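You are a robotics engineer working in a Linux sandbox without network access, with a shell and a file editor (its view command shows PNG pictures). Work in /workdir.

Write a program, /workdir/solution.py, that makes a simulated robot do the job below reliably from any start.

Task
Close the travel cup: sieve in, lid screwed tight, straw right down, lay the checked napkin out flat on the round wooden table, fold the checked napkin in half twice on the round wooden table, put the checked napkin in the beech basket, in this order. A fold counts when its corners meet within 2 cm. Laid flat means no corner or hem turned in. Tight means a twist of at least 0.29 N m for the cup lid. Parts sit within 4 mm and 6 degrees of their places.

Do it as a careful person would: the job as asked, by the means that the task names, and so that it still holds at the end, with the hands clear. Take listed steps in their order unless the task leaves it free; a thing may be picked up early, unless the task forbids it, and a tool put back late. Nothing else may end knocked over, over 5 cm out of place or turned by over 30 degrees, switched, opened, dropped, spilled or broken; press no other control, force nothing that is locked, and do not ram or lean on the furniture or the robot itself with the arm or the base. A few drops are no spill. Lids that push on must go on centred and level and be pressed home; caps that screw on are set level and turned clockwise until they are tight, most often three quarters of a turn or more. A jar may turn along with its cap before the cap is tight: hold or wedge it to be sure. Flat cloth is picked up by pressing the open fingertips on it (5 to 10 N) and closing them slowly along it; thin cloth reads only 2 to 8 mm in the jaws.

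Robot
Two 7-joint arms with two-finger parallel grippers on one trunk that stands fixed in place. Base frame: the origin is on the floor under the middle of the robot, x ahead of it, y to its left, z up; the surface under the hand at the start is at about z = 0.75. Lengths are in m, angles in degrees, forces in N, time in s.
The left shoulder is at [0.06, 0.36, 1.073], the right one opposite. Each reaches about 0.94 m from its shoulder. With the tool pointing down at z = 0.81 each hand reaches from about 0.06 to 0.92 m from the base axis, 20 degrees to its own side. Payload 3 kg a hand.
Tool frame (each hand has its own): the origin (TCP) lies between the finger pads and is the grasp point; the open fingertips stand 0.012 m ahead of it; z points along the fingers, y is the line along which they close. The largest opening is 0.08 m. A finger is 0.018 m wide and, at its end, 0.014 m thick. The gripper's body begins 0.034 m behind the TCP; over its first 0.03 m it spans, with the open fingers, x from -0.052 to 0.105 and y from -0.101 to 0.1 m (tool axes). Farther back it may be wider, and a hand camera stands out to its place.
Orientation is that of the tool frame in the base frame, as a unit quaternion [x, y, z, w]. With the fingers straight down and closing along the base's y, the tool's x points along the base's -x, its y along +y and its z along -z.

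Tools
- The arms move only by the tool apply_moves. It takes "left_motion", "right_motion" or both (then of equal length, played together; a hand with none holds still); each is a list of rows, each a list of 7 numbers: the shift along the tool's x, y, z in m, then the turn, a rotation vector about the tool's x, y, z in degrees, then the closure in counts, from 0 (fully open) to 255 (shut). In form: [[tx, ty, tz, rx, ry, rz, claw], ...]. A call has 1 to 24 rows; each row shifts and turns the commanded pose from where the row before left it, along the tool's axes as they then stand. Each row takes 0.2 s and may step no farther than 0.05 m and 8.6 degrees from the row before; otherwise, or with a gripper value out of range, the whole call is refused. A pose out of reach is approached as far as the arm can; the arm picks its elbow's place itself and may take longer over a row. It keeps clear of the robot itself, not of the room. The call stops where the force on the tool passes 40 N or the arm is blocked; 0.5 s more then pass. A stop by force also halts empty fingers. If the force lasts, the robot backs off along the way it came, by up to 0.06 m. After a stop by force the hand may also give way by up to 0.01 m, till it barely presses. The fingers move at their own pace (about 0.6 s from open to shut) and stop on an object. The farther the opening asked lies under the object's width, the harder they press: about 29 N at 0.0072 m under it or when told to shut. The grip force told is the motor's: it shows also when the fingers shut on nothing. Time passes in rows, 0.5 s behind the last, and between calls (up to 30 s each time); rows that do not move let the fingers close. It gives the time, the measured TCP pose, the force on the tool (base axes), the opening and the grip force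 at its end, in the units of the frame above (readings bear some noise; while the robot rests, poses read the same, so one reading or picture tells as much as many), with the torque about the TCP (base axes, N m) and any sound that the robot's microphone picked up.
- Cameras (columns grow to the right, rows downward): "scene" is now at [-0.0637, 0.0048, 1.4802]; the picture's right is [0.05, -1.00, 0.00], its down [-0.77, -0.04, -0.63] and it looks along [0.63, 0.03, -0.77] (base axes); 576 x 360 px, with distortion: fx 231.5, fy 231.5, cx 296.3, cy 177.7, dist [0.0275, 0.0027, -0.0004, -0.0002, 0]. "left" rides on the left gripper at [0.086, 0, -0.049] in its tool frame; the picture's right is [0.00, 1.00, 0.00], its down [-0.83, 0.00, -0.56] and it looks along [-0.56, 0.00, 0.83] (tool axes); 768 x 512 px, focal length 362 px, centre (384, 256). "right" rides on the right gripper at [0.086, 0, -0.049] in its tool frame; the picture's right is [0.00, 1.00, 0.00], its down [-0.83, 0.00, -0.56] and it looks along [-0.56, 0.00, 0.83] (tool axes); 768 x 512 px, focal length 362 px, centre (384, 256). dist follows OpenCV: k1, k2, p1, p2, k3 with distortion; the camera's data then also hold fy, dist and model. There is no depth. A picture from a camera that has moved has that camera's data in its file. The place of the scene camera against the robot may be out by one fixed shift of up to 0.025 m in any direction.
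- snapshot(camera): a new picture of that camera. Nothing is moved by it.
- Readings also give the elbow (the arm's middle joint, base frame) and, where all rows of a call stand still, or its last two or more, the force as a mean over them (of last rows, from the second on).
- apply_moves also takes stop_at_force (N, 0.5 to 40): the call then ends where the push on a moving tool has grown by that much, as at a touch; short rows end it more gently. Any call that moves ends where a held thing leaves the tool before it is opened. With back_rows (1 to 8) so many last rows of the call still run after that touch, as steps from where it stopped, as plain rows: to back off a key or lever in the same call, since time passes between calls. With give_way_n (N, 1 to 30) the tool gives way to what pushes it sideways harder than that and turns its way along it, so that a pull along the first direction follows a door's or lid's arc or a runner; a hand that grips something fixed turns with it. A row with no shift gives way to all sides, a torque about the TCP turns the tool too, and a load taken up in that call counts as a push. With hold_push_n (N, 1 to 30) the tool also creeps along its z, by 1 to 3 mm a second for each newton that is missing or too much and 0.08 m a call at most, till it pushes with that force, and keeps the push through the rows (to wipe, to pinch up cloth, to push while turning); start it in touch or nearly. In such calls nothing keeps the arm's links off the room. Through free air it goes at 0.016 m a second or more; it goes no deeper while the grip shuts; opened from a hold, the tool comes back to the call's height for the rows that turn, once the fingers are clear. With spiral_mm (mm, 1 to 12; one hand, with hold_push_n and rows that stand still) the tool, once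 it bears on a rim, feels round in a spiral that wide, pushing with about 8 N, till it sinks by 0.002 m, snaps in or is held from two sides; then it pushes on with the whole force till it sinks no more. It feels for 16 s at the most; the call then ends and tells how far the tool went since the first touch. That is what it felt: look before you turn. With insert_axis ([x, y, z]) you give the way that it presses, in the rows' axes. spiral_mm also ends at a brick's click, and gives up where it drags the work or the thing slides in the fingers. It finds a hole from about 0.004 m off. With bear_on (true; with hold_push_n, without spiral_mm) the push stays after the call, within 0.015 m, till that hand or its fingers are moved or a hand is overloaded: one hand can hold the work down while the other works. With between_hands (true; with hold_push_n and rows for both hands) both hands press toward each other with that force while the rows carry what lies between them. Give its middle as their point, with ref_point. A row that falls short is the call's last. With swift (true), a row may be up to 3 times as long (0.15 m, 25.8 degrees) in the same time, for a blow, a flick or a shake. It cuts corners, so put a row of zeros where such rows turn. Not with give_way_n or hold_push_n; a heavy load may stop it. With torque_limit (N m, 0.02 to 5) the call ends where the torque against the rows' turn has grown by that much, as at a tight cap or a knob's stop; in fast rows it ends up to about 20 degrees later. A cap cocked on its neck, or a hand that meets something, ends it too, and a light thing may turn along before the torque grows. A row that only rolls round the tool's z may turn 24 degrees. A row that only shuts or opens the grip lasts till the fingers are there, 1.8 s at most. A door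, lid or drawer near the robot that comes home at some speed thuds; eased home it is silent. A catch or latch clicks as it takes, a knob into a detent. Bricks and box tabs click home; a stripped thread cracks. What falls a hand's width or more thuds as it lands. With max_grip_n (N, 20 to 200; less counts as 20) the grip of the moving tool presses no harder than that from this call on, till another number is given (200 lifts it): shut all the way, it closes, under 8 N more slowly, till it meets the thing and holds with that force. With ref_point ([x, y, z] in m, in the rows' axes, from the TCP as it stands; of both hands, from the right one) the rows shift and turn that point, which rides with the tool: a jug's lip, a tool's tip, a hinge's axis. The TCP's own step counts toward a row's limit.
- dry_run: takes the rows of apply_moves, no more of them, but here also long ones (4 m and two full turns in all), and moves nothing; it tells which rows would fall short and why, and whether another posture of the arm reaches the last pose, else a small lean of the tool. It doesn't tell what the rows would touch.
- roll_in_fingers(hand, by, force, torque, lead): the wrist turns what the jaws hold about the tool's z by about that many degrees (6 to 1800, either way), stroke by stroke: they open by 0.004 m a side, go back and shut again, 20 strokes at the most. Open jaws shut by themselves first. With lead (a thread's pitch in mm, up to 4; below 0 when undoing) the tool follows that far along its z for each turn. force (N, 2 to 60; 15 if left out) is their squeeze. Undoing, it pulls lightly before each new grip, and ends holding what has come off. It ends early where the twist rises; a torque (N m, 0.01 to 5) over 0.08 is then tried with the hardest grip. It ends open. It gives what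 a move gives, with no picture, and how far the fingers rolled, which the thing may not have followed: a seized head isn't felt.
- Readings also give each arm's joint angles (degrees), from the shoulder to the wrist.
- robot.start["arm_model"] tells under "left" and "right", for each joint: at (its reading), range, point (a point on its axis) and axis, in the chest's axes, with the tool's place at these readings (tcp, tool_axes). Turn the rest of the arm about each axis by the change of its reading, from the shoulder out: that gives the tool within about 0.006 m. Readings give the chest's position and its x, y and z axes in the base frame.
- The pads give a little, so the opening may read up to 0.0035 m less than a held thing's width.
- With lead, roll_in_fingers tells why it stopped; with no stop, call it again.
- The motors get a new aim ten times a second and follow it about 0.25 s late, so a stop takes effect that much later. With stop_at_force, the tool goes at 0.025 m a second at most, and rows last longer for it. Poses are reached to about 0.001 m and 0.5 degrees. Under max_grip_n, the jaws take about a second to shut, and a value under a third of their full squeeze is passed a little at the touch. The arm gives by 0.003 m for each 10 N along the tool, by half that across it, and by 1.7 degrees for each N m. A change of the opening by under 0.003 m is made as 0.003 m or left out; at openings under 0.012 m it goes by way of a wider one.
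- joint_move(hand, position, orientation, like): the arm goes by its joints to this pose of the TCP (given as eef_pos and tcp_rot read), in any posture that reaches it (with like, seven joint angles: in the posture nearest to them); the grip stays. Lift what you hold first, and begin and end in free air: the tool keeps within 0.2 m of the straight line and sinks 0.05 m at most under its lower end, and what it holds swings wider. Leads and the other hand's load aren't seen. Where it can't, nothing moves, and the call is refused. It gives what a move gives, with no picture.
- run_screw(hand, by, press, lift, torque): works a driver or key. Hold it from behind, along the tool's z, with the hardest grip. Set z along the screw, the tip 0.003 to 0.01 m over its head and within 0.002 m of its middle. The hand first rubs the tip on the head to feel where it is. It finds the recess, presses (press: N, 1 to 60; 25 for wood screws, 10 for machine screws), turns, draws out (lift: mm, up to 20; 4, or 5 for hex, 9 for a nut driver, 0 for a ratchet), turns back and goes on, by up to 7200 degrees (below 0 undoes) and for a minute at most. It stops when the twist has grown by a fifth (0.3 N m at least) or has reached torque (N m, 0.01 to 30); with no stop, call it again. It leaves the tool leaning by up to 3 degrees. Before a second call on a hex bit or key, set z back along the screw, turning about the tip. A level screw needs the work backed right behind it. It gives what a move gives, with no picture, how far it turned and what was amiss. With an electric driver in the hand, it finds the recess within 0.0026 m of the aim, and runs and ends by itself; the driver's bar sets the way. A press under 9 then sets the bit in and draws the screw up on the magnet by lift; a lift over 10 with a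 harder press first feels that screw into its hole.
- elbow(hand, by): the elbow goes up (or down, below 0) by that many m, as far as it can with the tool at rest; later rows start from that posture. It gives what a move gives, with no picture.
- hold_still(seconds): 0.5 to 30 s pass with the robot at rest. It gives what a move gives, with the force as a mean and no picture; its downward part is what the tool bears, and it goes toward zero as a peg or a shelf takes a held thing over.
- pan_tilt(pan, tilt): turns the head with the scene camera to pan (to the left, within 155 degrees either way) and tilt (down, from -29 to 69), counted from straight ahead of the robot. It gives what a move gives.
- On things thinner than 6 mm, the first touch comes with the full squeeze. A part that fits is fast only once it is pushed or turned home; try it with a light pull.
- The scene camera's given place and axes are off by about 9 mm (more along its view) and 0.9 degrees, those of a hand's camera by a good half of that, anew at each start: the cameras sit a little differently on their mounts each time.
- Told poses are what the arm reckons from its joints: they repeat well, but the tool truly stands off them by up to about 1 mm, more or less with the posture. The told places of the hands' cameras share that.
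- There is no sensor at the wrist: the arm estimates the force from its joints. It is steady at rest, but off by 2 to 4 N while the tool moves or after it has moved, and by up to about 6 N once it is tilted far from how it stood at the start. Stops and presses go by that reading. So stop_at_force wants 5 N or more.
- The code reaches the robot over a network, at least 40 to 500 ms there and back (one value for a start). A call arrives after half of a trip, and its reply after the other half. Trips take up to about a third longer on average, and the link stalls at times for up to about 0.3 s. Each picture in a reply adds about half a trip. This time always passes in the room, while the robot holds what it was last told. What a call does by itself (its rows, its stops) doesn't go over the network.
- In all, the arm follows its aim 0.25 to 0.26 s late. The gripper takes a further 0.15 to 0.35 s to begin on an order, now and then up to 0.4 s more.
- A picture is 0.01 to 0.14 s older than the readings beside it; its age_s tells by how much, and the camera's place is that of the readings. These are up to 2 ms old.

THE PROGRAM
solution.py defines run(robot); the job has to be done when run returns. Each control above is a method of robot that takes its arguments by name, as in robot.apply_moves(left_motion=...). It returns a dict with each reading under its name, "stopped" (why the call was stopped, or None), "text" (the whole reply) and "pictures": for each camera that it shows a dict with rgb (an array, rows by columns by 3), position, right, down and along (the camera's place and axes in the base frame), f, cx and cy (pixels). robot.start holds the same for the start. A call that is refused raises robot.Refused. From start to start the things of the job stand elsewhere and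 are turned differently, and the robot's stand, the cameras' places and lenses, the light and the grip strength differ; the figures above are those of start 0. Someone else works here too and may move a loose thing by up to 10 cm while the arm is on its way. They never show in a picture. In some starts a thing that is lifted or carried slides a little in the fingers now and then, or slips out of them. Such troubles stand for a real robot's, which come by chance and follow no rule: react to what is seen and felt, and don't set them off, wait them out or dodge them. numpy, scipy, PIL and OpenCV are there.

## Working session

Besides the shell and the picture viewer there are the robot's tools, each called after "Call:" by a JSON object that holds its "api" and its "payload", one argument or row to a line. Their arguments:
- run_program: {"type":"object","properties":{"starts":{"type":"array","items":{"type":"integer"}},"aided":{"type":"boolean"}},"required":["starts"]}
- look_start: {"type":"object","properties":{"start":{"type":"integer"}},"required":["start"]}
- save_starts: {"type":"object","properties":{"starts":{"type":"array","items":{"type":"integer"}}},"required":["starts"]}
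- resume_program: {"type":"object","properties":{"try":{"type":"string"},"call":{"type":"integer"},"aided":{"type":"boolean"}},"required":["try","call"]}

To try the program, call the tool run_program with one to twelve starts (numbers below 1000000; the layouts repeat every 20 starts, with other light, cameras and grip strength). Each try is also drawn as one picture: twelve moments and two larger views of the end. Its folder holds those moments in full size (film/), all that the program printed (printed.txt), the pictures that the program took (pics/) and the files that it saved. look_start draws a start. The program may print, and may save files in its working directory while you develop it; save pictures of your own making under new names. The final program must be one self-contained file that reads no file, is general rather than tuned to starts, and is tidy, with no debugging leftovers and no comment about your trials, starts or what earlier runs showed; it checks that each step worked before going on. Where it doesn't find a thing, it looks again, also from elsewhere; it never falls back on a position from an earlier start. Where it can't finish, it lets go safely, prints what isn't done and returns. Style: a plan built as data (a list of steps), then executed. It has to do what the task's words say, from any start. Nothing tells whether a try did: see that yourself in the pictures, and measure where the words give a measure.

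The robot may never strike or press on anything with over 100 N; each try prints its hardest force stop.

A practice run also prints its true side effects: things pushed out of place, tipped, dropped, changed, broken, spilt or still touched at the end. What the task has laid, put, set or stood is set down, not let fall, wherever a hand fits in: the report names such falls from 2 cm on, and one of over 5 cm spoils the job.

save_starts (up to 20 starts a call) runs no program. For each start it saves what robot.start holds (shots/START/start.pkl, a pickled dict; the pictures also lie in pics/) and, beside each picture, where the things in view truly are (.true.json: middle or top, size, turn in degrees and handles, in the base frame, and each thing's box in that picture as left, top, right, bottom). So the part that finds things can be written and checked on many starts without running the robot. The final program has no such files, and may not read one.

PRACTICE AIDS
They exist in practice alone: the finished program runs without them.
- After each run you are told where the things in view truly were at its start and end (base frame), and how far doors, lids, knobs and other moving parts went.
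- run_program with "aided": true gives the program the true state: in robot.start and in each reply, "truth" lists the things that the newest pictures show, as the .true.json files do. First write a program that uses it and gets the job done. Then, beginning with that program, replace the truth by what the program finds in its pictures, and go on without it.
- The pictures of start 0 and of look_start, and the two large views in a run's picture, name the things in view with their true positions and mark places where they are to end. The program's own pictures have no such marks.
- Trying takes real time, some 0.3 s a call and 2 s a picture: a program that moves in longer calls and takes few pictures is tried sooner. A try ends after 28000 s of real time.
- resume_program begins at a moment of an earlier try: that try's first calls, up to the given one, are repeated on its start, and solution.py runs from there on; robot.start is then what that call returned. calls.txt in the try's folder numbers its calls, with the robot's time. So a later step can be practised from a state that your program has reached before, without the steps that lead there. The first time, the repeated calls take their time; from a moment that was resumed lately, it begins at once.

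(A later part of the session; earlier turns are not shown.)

Call:
{"api": "run_program", "payload": {
  "starts": [0,1,2,3,4,5,6,8,9,10,14,15],
  "aided": true
}}

```text
start 0: the program ran to its end; ended at 389 s after 221 calls; force stops 0; side effects: none; picture: runs/032_start0/film.png
truly, at the start (base frame, m): travel cup middle [0.611, -0.141, 0.814], turned -90.0 degrees; pip sieve middle [0.708, -0.143, 0.773], turned -90.0 degrees; drinking straw middle [0.711, -0.056, 0.849], turned -90.0 degrees; cup lid middle [0.611, -0.054, 0.774], turned -90.0 degrees; checked napkin middle [0.548, -0.379, 0.767], its own corners [[0.65, -0.32, 0.752], [0.642, -0.41, 0.751], [0.563, -0.534, 0.751], [0.457, -0.339, 0.752]], 32% lying open; round wooden table top [0.833, -0.381, 0.75], turned -90.0 degrees; beech basket inside top [0.651, -0.656, 0.755], turned -90.0 degrees; cup tray middle [0.656, -0.101, 0.772], turned -90.0 degrees
truly, at the end (base frame, m): travel cup middle [0.614, -0.14, 0.814], turned -89.0 degrees; pip sieve middle [0.614, -0.14, 0.869], turned -83.0 degrees; drinking straw middle [0.711, -0.056, 0.849], turned -90.0 degrees; cup lid middle [0.614, -0.14, 0.883], turned 8.0 degrees; checked napkin middle [0.478, -0.369, 0.752], its own corners [[0.629, -0.202, 0.751], [0.615, -0.535, 0.751], [0.336, -0.535, 0.737], [0.345, -0.206, 0.736]], 87% lying open; beech basket middle [0.651, -0.656, 0.77], turned -90.0 degrees; cup tray middle [0.656, -0.101, 0.772], turned -90.0 degrees
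0; Could not put the sieve in: the sieve has moved; Could not put the sieve in: the sieve does not go onto the cup; twist 0.51; Could not put the straw right down: the straw has moved; Could not put the straw right down: the straw has moved; Could not put the straw right down: the straw has moved; undone 1 t 265; FLAT 0.97 [555,-368]; Could not fold the napkin once: the cloth is not in the jaws; undone 4 t 389;

start 1: the program ran to its end; ended at 501 s after 250 calls; force stops 2, the hardest at 40 N; side effects: none; picture: runs/032_start1/film.png
truly, at the start (base frame, m): travel cup middle [0.661, -0.041, 0.814], turned -90.0 degrees; pip sieve middle [0.758, -0.043, 0.773], turned -90.0 degrees; drinking straw middle [0.761, 0.044, 0.849], turned -90.0 degrees; cup lid middle [0.661, 0.046, 0.774], turned -90.0 degrees; checked napkin middle [0.598, -0.279, 0.767], its own corners [[0.7, -0.22, 0.752], [0.692, -0.31, 0.751], [0.613, -0.434, 0.751], [0.507, -0.239, 0.752]], 32% lying open; round wooden table top [0.883, -0.281, 0.75], turned -90.0 degrees; beech basket inside top [0.701, -0.556, 0.755], turned -90.0 degrees; cup tray middle [0.706, -0.001, 0.772], turned -90.0 degrees
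truly, at the end (base frame, m): travel cup middle [0.662, -0.042, 0.814], turned -90.0 degrees; drinking straw middle [0.761, 0.044, 0.849], turned -90.0 degrees; cup lid middle [0.662, -0.042, 0.883], turned 6.0 degrees; checked napkin middle [0.702, -0.569, 0.758], its own corners [[0.783, -0.636, 0.756], [0.786, -0.628, 0.77], [0.767, -0.646, 0.773], [0.783, -0.635, 0.756]], 26% lying open; round wooden table top [0.883, -0.281, 0.75], turned -90.0 degrees; beech basket inside top [0.701, -0.556, 0.755], turned -90.0 degrees; beech basket middle [0.701, -0.556, 0.77], turned -90.0 degrees; cup tray middle [0.706, -0.001, 0.772], turned -90.0 degrees
1; twist 0.55; Could not put the straw right down: the straw has moved; Could not put the straw right down: the straw has moved; Could not put the straw right down: the straw has moved; undone 1 t 225; FLAT 0.97 [556,-368]; CHECK SAYS NO; F1 [[-3,-1],[13,3]]; F2 29 [1,-2,1],[-2,17,11],[-23,-3,6] 0.769 [601,-423]; IN 35 [-1,-3,0],[3,7,21],[-16,-10,30] 0.786 [725,-730]; IN 26 [0,-1,0],[3,7,14],[-16,-11,17] 0.774 [733,-735]; undone 0 t 500;

start 2: the program ran to its end; ended at 448 s after 248 calls; force stops 1, the hardest at 40 N; side effects: none; picture: runs/032_start2/film.png
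truly, at the start (base frame, m): travel cup middle [0.611, -0.141, 0.814], turned -90.0 degrees; pip sieve middle [0.708, -0.143, 0.773], turned -90.0 degrees; drinking straw middle [0.711, -0.056, 0.849], turned -90.0 degrees; cup lid middle [0.611, -0.054, 0.774], turned -90.0 degrees; checked napkin middle [0.548, -0.379, 0.767], its own corners [[0.65, -0.32, 0.752], [0.642, -0.41, 0.751], [0.563, -0.534, 0.751], [0.457, -0.339, 0.752]], 32% lying open; round wooden table top [0.833, -0.381, 0.75], turned -90.0 degrees; beech basket inside top [0.651, -0.656, 0.755], turned -90.0 degrees; cup tray middle [0.656, -0.101, 0.772], turned -90.0 degrees
truly, at the end (base frame, m): travel cup middle [0.611, -0.142, 0.814], turned -94.0 degrees; pip sieve middle [0.611, -0.142, 0.869], turned -94.0 degrees; drinking straw middle [0.711, -0.056, 0.849], turned -90.0 degrees; cup lid middle [0.611, -0.142, 0.883], turned -4.0 degrees; checked napkin middle [0.539, -0.331, 0.752], its own corners [[0.711, -0.399, 0.751], [0.382, -0.417, 0.751], [0.374, -0.416, 0.751], [0.656, -0.31, 0.751]], 50% lying open; cup tray middle [0.656, -0.101, 0.772], turned -90.0 degrees; beech basket middle [0.651, -0.656, 0.77], turned -90.0 degrees
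2; twist 0.55; Could not put the straw right down: the straw has moved; Could not put the straw right down: the straw has moved; Could not put the straw right down: the straw has moved; undone 1 t 264; FLAT 0.98 [555,-367]; CHECK SAYS NO; F1 [[-65,-26],[-2,-7]]; Could not fold the napkin twice: the right hand fell short of its place; undone 3 t 448;

start 3: the program ran to its end; ended at 473 s after 220 calls; force stops 1, the hardest at 40 N; side effects: none; picture: runs/032_start3/film.png
truly, at the start (base frame, m): travel cup middle [0.611, -0.141, 0.814], turned -90.0 degrees; pip sieve middle [0.708, -0.143, 0.773], turned -90.0 degrees; drinking straw middle [0.711, -0.056, 0.849], turned -90.0 degrees; cup lid middle [0.611, -0.054, 0.774], turned -90.0 degrees; checked napkin middle [0.548, -0.379, 0.767], its own corners [[0.65, -0.32, 0.752], [0.642, -0.41, 0.751], [0.563, -0.534, 0.751], [0.457, -0.339, 0.752]], 32% lying open; round wooden table top [0.833, -0.381, 0.75], turned -90.0 degrees; beech basket inside top [0.651, -0.656, 0.755], turned -90.0 degrees; cup tray middle [0.656, -0.101, 0.772], turned -90.0 degrees
truly, at the end (base frame, m): travel cup middle [0.61, -0.14, 0.814], turned -90.0 degrees; drinking straw middle [0.61, -0.14, 0.853], turned -90.0 degrees; cup lid middle [0.61, -0.14, 0.883], turned 10.0 degrees; checked napkin middle [0.543, -0.332, 0.753], its own corners [[0.718, -0.4, 0.751], [0.386, -0.413, 0.751], [0.384, -0.398, 0.751], [0.689, -0.353, 0.751]], 48% lying open; round wooden table top [0.833, -0.381, 0.75], turned -90.0 degrees; cup tray middle [0.656, -0.101, 0.772], turned -90.0 degrees; beech basket middle [0.651, -0.656, 0.77], turned -90.0 degrees
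3; twist 0.5; Could not put the straw right down: it does not look right; Could not put the straw right down: the straw has moved; Could not put the straw right down: the straw has moved; undone 1 t 273; FLAT 0.96 [558,-367]; F1 [[-29,-15],[-16,-2]]; Could not fold the napkin twice: the left hand fell short of its place; undone 3 t 472;

start 4: the program ran to its end; ended at 311 s after 154 calls; force stops 0; side effects: none; picture: runs/032_start4/film.png
truly, at the start (base frame, m): travel cup middle [0.611, -0.091, 0.814], turned -90.0 degrees; pip sieve middle [0.708, -0.093, 0.773], turned -90.0 degrees; drinking straw middle [0.711, -0.006, 0.849], turned -90.0 degrees; cup lid middle [0.611, -0.004, 0.774], turned -90.0 degrees; checked napkin middle [0.548, -0.329, 0.767], its own corners [[0.65, -0.27, 0.752], [0.642, -0.36, 0.751], [0.563, -0.484, 0.751], [0.457, -0.289, 0.752]], 32% lying open; round wooden table top [0.833, -0.331, 0.75], turned -90.0 degrees; beech basket inside top [0.651, -0.606, 0.755], turned -90.0 degrees
truly, at the end (base frame, m): travel cup middle [0.612, -0.092, 0.814], turned -89.0 degrees; pip sieve middle [0.612, -0.092, 0.869], turned -73.0 degrees; drinking straw middle [0.711, -0.006, 0.849], turned -90.0 degrees; cup lid middle [0.612, -0.092, 0.883], turned 6.0 degrees; checked napkin middle [0.535, -0.292, 0.763], its own corners [[0.649, -0.274, 0.751], [0.647, -0.356, 0.751], [0.492, -0.48, 0.759], [0.432, -0.181, 0.752]], 43% lying open; round wooden table top [0.833, -0.331, 0.75], turned -90.0 degrees; beech basket inside top [0.651, -0.606, 0.755], turned -90.0 degrees; cup tray middle [0.656, -0.051, 0.772], turned -90.0 degrees; beech basket middle [0.651, -0.606, 0.77], turned -90.0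 degrees
4; Could not put the sieve in: a move was stopped: stopped in row 5 (right hand): the held thing left the tool; twist 0.54; Could not put the straw right down: the straw has moved; Could not put the straw right down: the straw has moved; Could not put the straw right down: the straw has moved; undone 1 t 277; Could not lay the napkin out flat: no corner of the napkin lies open; undone 5 t 310;

start 5: the program ran to its end; ended at 277 s after 169 calls; force stops 0; side effects: none; picture: runs/032_start5/film.png
truly, at the start (base frame, m): travel cup middle [0.661, -0.191, 0.814], turned -90.0 degrees; pip sieve middle [0.758, -0.193, 0.773], turned -90.0 degrees; drinking straw middle [0.761, -0.106, 0.849], turned -90.0 degrees; cup lid middle [0.661, -0.104, 0.774], turned -90.0 degrees; checked napkin middle [0.598, -0.429, 0.767], its own corners [[0.7, -0.37, 0.752], [0.692, -0.46, 0.751], [0.613, -0.584, 0.751], [0.507, -0.389, 0.752]], 32% lying open; round wooden table top [0.883, -0.431, 0.75], turned -90.0 degrees; beech basket inside top [0.701, -0.706, 0.755], turned -90.0 degrees
truly, at the end (base frame, m): travel cup middle [0.66, -0.193, 0.814], turned -93.0 degrees; pip sieve middle [0.66, -0.194, 0.869], turned -92.0 degrees; drinking straw middle [0.761, -0.106, 0.849], turned -90.0 degrees; cup lid middle [0.66, -0.193, 0.883], turned -3.0 degrees; checked napkin middle [0.584, -0.391, 0.763], its own corners [[0.699, -0.374, 0.754], [0.697, -0.456, 0.751], [0.542, -0.579, 0.764], [0.478, -0.278, 0.752]], 43% lying open; round wooden table top [0.883, -0.431, 0.75], turned -90.0 degrees; beech basket inside top [0.701, -0.706, 0.755], turned -90.0 degrees; cup tray middle [0.706, -0.151, 0.772], turned -90.0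 degrees; beech basket middle [0.701, -0.706, 0.77], turned -90.0 degrees
5; twist 0.69; Could not put the straw right down: the straw has moved; Could not put the straw right down: the straw has moved; Could not put the straw right down: the straw has moved; undone 1 t 248; Could not lay the napkin out flat: no corner of the napkin lies open; undone 5 t 277;

start 6: the program ran to its end; ended at 289 s after 152 calls; force stops 0; side effects: none; picture: runs/032_start6/film.png
truly, at the start (base frame, m): travel cup middle [0.611, -0.141, 0.814], turned -90.0 degrees; pip sieve middle [0.708, -0.143, 0.773], turned -90.0 degrees; drinking straw middle [0.711, -0.056, 0.849], turned -90.0 degrees; cup lid middle [0.611, -0.054, 0.774], turned -90.0 degrees; checked napkin middle [0.548, -0.379, 0.767], its own corners [[0.65, -0.32, 0.752], [0.642, -0.41, 0.751], [0.563, -0.534, 0.751], [0.457, -0.339, 0.752]], 32% lying open; round wooden table top [0.833, -0.381, 0.75], turned -90.0 degrees; beech basket inside top [0.651, -0.656, 0.755], turned -90.0 degrees; cup tray middle [0.656, -0.101, 0.772], turned -90.0 degrees
truly, at the end (base frame, m): travel cup middle [0.605, -0.137, 0.814], turned -89.0 degrees; pip sieve middle [0.698, -0.135, 0.773], turned -82.0 degrees; drinking straw middle [0.711, -0.056, 0.849], turned -90.0 degrees; cup lid middle [0.611, -0.054, 0.774], turned -90.0 degrees; checked napkin middle [0.485, -0.361, 0.752], its own corners [[0.635, -0.194, 0.751], [0.623, -0.526, 0.751], [0.338, -0.532, 0.751], [0.348, -0.199, 0.738]], 87% lying open; cup tray middle [0.656, -0.101, 0.772], turned -90.0 degrees; beech basket middle [0.651, -0.656, 0.77], turned -90.0 degrees
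6; Could not put the sieve in: the sieve does not go onto the cup; Could not put the sieve in: the sieve has moved; Could not put the sieve in: the sieve does not go onto the cup; undone 4 t 159; FLAT 0.97 [566,-360]; Could not fold the napkin once: the cloth is not in the jaws; undone 4 t 288;

start 8: the program ran to its end; ended at 448 s after 206 calls; force stops 0; side effects: none; picture: runs/032_start8/film.png
truly, at the start (base frame, m): travel cup middle [0.611, -0.141, 0.814], turned -90.0 degrees; pip sieve middle [0.708, -0.143, 0.773], turned -90.0 degrees; drinking straw middle [0.711, -0.056, 0.849], turned -90.0 degrees; cup lid middle [0.611, -0.054, 0.774], turned -90.0 degrees; checked napkin middle [0.548, -0.379, 0.767], its own corners [[0.65, -0.32, 0.752], [0.642, -0.41, 0.751], [0.563, -0.534, 0.751], [0.457, -0.339, 0.752]], 32% lying open; round wooden table top [0.833, -0.381, 0.75], turned -90.0 degrees; beech basket inside top [0.651, -0.656, 0.755], turned -90.0 degrees; cup tray middle [0.656, -0.101, 0.772], turned -90.0 degrees
truly, at the end (base frame, m): travel cup middle [0.611, -0.139, 0.814], turned -91.0 degrees; pip sieve middle [0.611, -0.14, 0.869], turned -89.0 degrees; drinking straw middle [0.711, -0.056, 0.849], turned -90.0 degrees; cup lid middle [0.611, -0.139, 0.883], turned 6.0 degrees; checked napkin middle [0.535, -0.343, 0.763], its own corners [[0.649, -0.324, 0.752], [0.646, -0.406, 0.751], [0.5, -0.531, 0.766], [0.429, -0.234, 0.752]], 43% lying open; round wooden table top [0.833, -0.381, 0.75], turned -90.0 degrees; beech basket inside top [0.651, -0.656, 0.755], turned -90.0 degrees; cup tray middle [0.656, -0.101, 0.772], turned -90.0 degrees; beech basket middle [0.651, -0.656, 0.77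], turned -90.0 degrees
8; twist 0.51; Could not put the straw right down: the straw has moved; Could not put the straw right down: the straw does not stay in one place; Could not put the straw right down: the straw does not stay in one place; undone 1 t 417; Could not lay the napkin out flat: no corner of the napkin lies open; undone 5 t 448;

start 9: the program ran to its end; ended at 166 s after 80 calls; force stops 0; side effects: none; picture: runs/032_start9/film.png
truly, at the start (base frame, m): travel cup middle [0.661, -0.091, 0.814], turned -90.0 degrees; pip sieve middle [0.758, -0.093, 0.773], turned -90.0 degrees; drinking straw middle [0.761, -0.006, 0.849], turned -90.0 degrees; cup lid middle [0.661, -0.004, 0.774], turned -90.0 degrees; checked napkin middle [0.598, -0.329, 0.767], its own corners [[0.7, -0.27, 0.752], [0.692, -0.36, 0.751], [0.613, -0.484, 0.751], [0.507, -0.289, 0.752]], 32% lying open; round wooden table top [0.883, -0.331, 0.75], turned -90.0 degrees; beech basket inside top [0.701, -0.606, 0.755], turned -90.0 degrees
truly, at the end (base frame, m): travel cup middle [0.662, -0.09, 0.814], turned -90.0 degrees; pip sieve middle [0.738, -0.054, 0.773], turned -94.0 degrees; drinking straw middle [0.766, -0.003, 0.849], turned -83.0 degrees; cup lid middle [0.662, -0.003, 0.774], turned -90.0 degrees; checked napkin middle [0.585, -0.293, 0.763], its own corners [[0.699, -0.275, 0.751], [0.697, -0.356, 0.751], [0.545, -0.481, 0.762], [0.48, -0.183, 0.752]], 43% lying open; round wooden table top [0.883, -0.331, 0.75], turned -90.0 degrees; beech basket inside top [0.701, -0.606, 0.755], turned -90.0 degrees; cup tray middle [0.707, -0.05, 0.772], turned -90.0 degrees; beech basket middle [0.701, -0.606, 0.77], turned -90.0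 degrees
9; Could not put the sieve in: the sieve has moved; Could not put the sieve in: the sieve has moved; Could not put the sieve in: the sieve does not go onto the cup; undone 4 t 140; Could not lay the napkin out flat: no corner of the napkin lies open; undone 5 t 166;

start 10: the program ran to its end; ended at 454 s after 247 calls; force stops 0; side effects: none; picture: runs/032_start10/film.png
truly, at the start (base frame, m): travel cup middle [0.511, -0.041, 0.814], turned -90.0 degrees; pip sieve middle [0.608, -0.043, 0.773], turned -90.0 degrees; drinking straw middle [0.611, 0.044, 0.849], turned -90.0 degrees; cup lid middle [0.511, 0.046, 0.774], turned -90.0 degrees; checked napkin middle [0.448, -0.279, 0.767], its own corners [[0.55, -0.22, 0.752], [0.542, -0.31, 0.751], [0.463, -0.434, 0.751], [0.357, -0.239, 0.752]], 32% lying open; round wooden table top [0.733, -0.281, 0.75], turned -90.0 degrees; beech basket inside top [0.551, -0.556, 0.755], turned -90.0 degrees; cup tray middle [0.556, -0.001, 0.772], turned -90.0 degrees
truly, at the end (base frame, m): travel cup middle [0.513, -0.04, 0.814], turned -91.0 degrees; drinking straw middle [0.512, -0.04, 0.853], turned -90.0 degrees; cup lid middle [0.513, -0.04, 0.883], turned 1.0 degrees; checked napkin middle [0.478, -0.307, 0.752], its own corners [[0.643, -0.388, 0.751], [0.311, -0.375, 0.751], [0.315, -0.396, 0.756], [0.647, -0.379, 0.751]], 50% lying open; round wooden table top [0.733, -0.281, 0.75], turned -90.0 degrees; beech basket middle [0.551, -0.556, 0.77], turned -90.0 degrees; cup tray middle [0.556, -0.001, 0.772], turned -90.0 degrees
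10; twist 0.53; Could not put the straw right down: the straw has moved; undone 0 t 282; FLAT 0.98 [555,-367]; CHECK SAYS NO; F1 [[-10,3],[21,2]]; Could not fold the napkin twice: the left hand fell short of its place; undone 3 t 454;

start 14: the program ran to its end; ended at 396 s after 180 calls; force stops 0; side effects: none; picture: runs/032_start14/film.png
truly, at the start (base frame, m): travel cup middle [0.611, -0.141, 0.814], turned -90.0 degrees; pip sieve middle [0.708, -0.143, 0.773], turned -90.0 degrees; drinking straw middle [0.711, -0.056, 0.849], turned -90.0 degrees; cup lid middle [0.611, -0.054, 0.774], turned -90.0 degrees; checked napkin middle [0.548, -0.379, 0.767], its own corners [[0.65, -0.32, 0.752], [0.642, -0.41, 0.751], [0.563, -0.534, 0.751], [0.457, -0.339, 0.752]], 32% lying open; round wooden table top [0.833, -0.381, 0.75], turned -90.0 degrees; beech basket inside top [0.651, -0.656, 0.755], turned -90.0 degrees; cup tray middle [0.656, -0.101, 0.772], turned -90.0 degrees
truly, at the end (base frame, m): travel cup middle [0.61, -0.141, 0.814], turned -90.0 degrees; pip sieve middle [0.61, -0.141, 0.869], turned -90.0 degrees; drinking straw middle [0.711, -0.056, 0.849], turned -90.0 degrees; cup lid middle [0.61, -0.141, 0.883], turned 8.0 degrees; checked napkin middle [0.493, -0.367, 0.753], its own corners [[0.644, -0.201, 0.751], [0.631, -0.533, 0.751], [0.346, -0.536, 0.749], [0.353, -0.201, 0.748]], 88% lying open; beech basket middle [0.651, -0.656, 0.77], turned -90.0 degrees; cup tray middle [0.656, -0.101, 0.772], turned -90.0 degrees
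14; twist 0.61; Could not put the straw right down: the straw has moved; Could not put the straw right down: the straw has moved; Could not put the straw right down: the straw has moved; undone 1 t 248; FLAT 0.99 [546,-365]; Could not fold the napkin once: the cloth is not in the jaws; undone 4 t 395;

start 15: the program ran to its end; ended at 592 s after 280 calls; force stops 0; side effects: none; picture: runs/032_start15/film.png
truly, at the start (base frame, m): travel cup middle [0.711, -0.141, 0.814], turned -90.0 degrees; pip sieve middle [0.808, -0.143, 0.773], turned -90.0 degrees; drinking straw middle [0.811, -0.056, 0.849], turned -90.0 degrees; cup lid middle [0.711, -0.054, 0.774], turned -90.0 degrees; checked napkin middle [0.648, -0.379, 0.767], its own corners [[0.75, -0.32, 0.752], [0.742, -0.41, 0.751], [0.663, -0.534, 0.751], [0.557, -0.339, 0.752]], 32% lying open; round wooden table top [0.933, -0.381, 0.75], turned -90.0 degrees; beech basket inside top [0.751, -0.656, 0.755], turned -90.0 degrees; cup tray middle [0.756, -0.101, 0.772], turned -90.0 degrees; blue striped towel middle [0.505, 0.299, 0.619], its own corners [[0.395, 0.35, 0.601], [0.428, 0.234, 0.601], [0.59, 0.3, 0.638], [0.619, 0.356, 0.603]], 25% lying open
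truly, at the end (base frame, m): travel cup middle [0.713, -0.142, 0.814], turned -91.0 degrees; drinking straw middle [0.811, -0.056, 0.849], turned -90.0 degrees; cup lid middle [0.713, -0.142, 0.883], turned -1.0 degrees; checked napkin middle [0.758, -0.67, 0.759], its own corners [[0.839, -0.743, 0.757], [0.836, -0.725, 0.768], [0.812, -0.756, 0.78], [0.839, -0.746, 0.756]], 26% lying open; round wooden table top [0.933, -0.381, 0.75], turned -90.0 degrees; beech basket inside top [0.751, -0.656, 0.755], turned -90.0 degrees; beech basket middle [0.751, -0.656, 0.77], turned -90.0 degrees; cup tray middle [0.756, -0.101, 0.772], turned -90.0 degrees
15; twist 0.55; Could not put the straw right down: the straw has moved; Could not put the straw right down: the straw has moved; Could not put the straw right down: the straw has moved; undone 1 t 295; FLAT 0.98 [543,-366]; F1 [[-5,0],[21,3]]; F2 40 [-6,-7,0],[-15,16,5],[-37,-11,11] 0.771 [580,-355]; IN 46 [-1,7,1],[-1,18,19],[-31,-9,32] 0.788 [734,-742]; IN 41 [0,3,1],[-3,21,12],[-27,-10,24] 0.78 [739,-746]; undone 0 t 591;
```

```bash
cd /workdir; ls; wc -l src/*.py; ls runs | tail -15
```

```text
__pycache__
pics
runs
shots
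solution.py
src
start0
tmp
tools
   87 src/a_head.py
  222 src/b_vision.py
   58 src/c_things.py
   92 src/d_napkin.py
  191 src/e_arms.py
  128 src/f_scene.py
  275 src/g_cup.py
  440 src/h_cloth.py
   49 src/y_plan.py
   65 src/z_practice.py
 1607 total
029_start9
030_start9
031_start9
032_start0
032_start1
032_start10
032_start14
032_start15
032_start2
032_start3
032_start4
032_start5
032_start6
032_start8
032_start9
```

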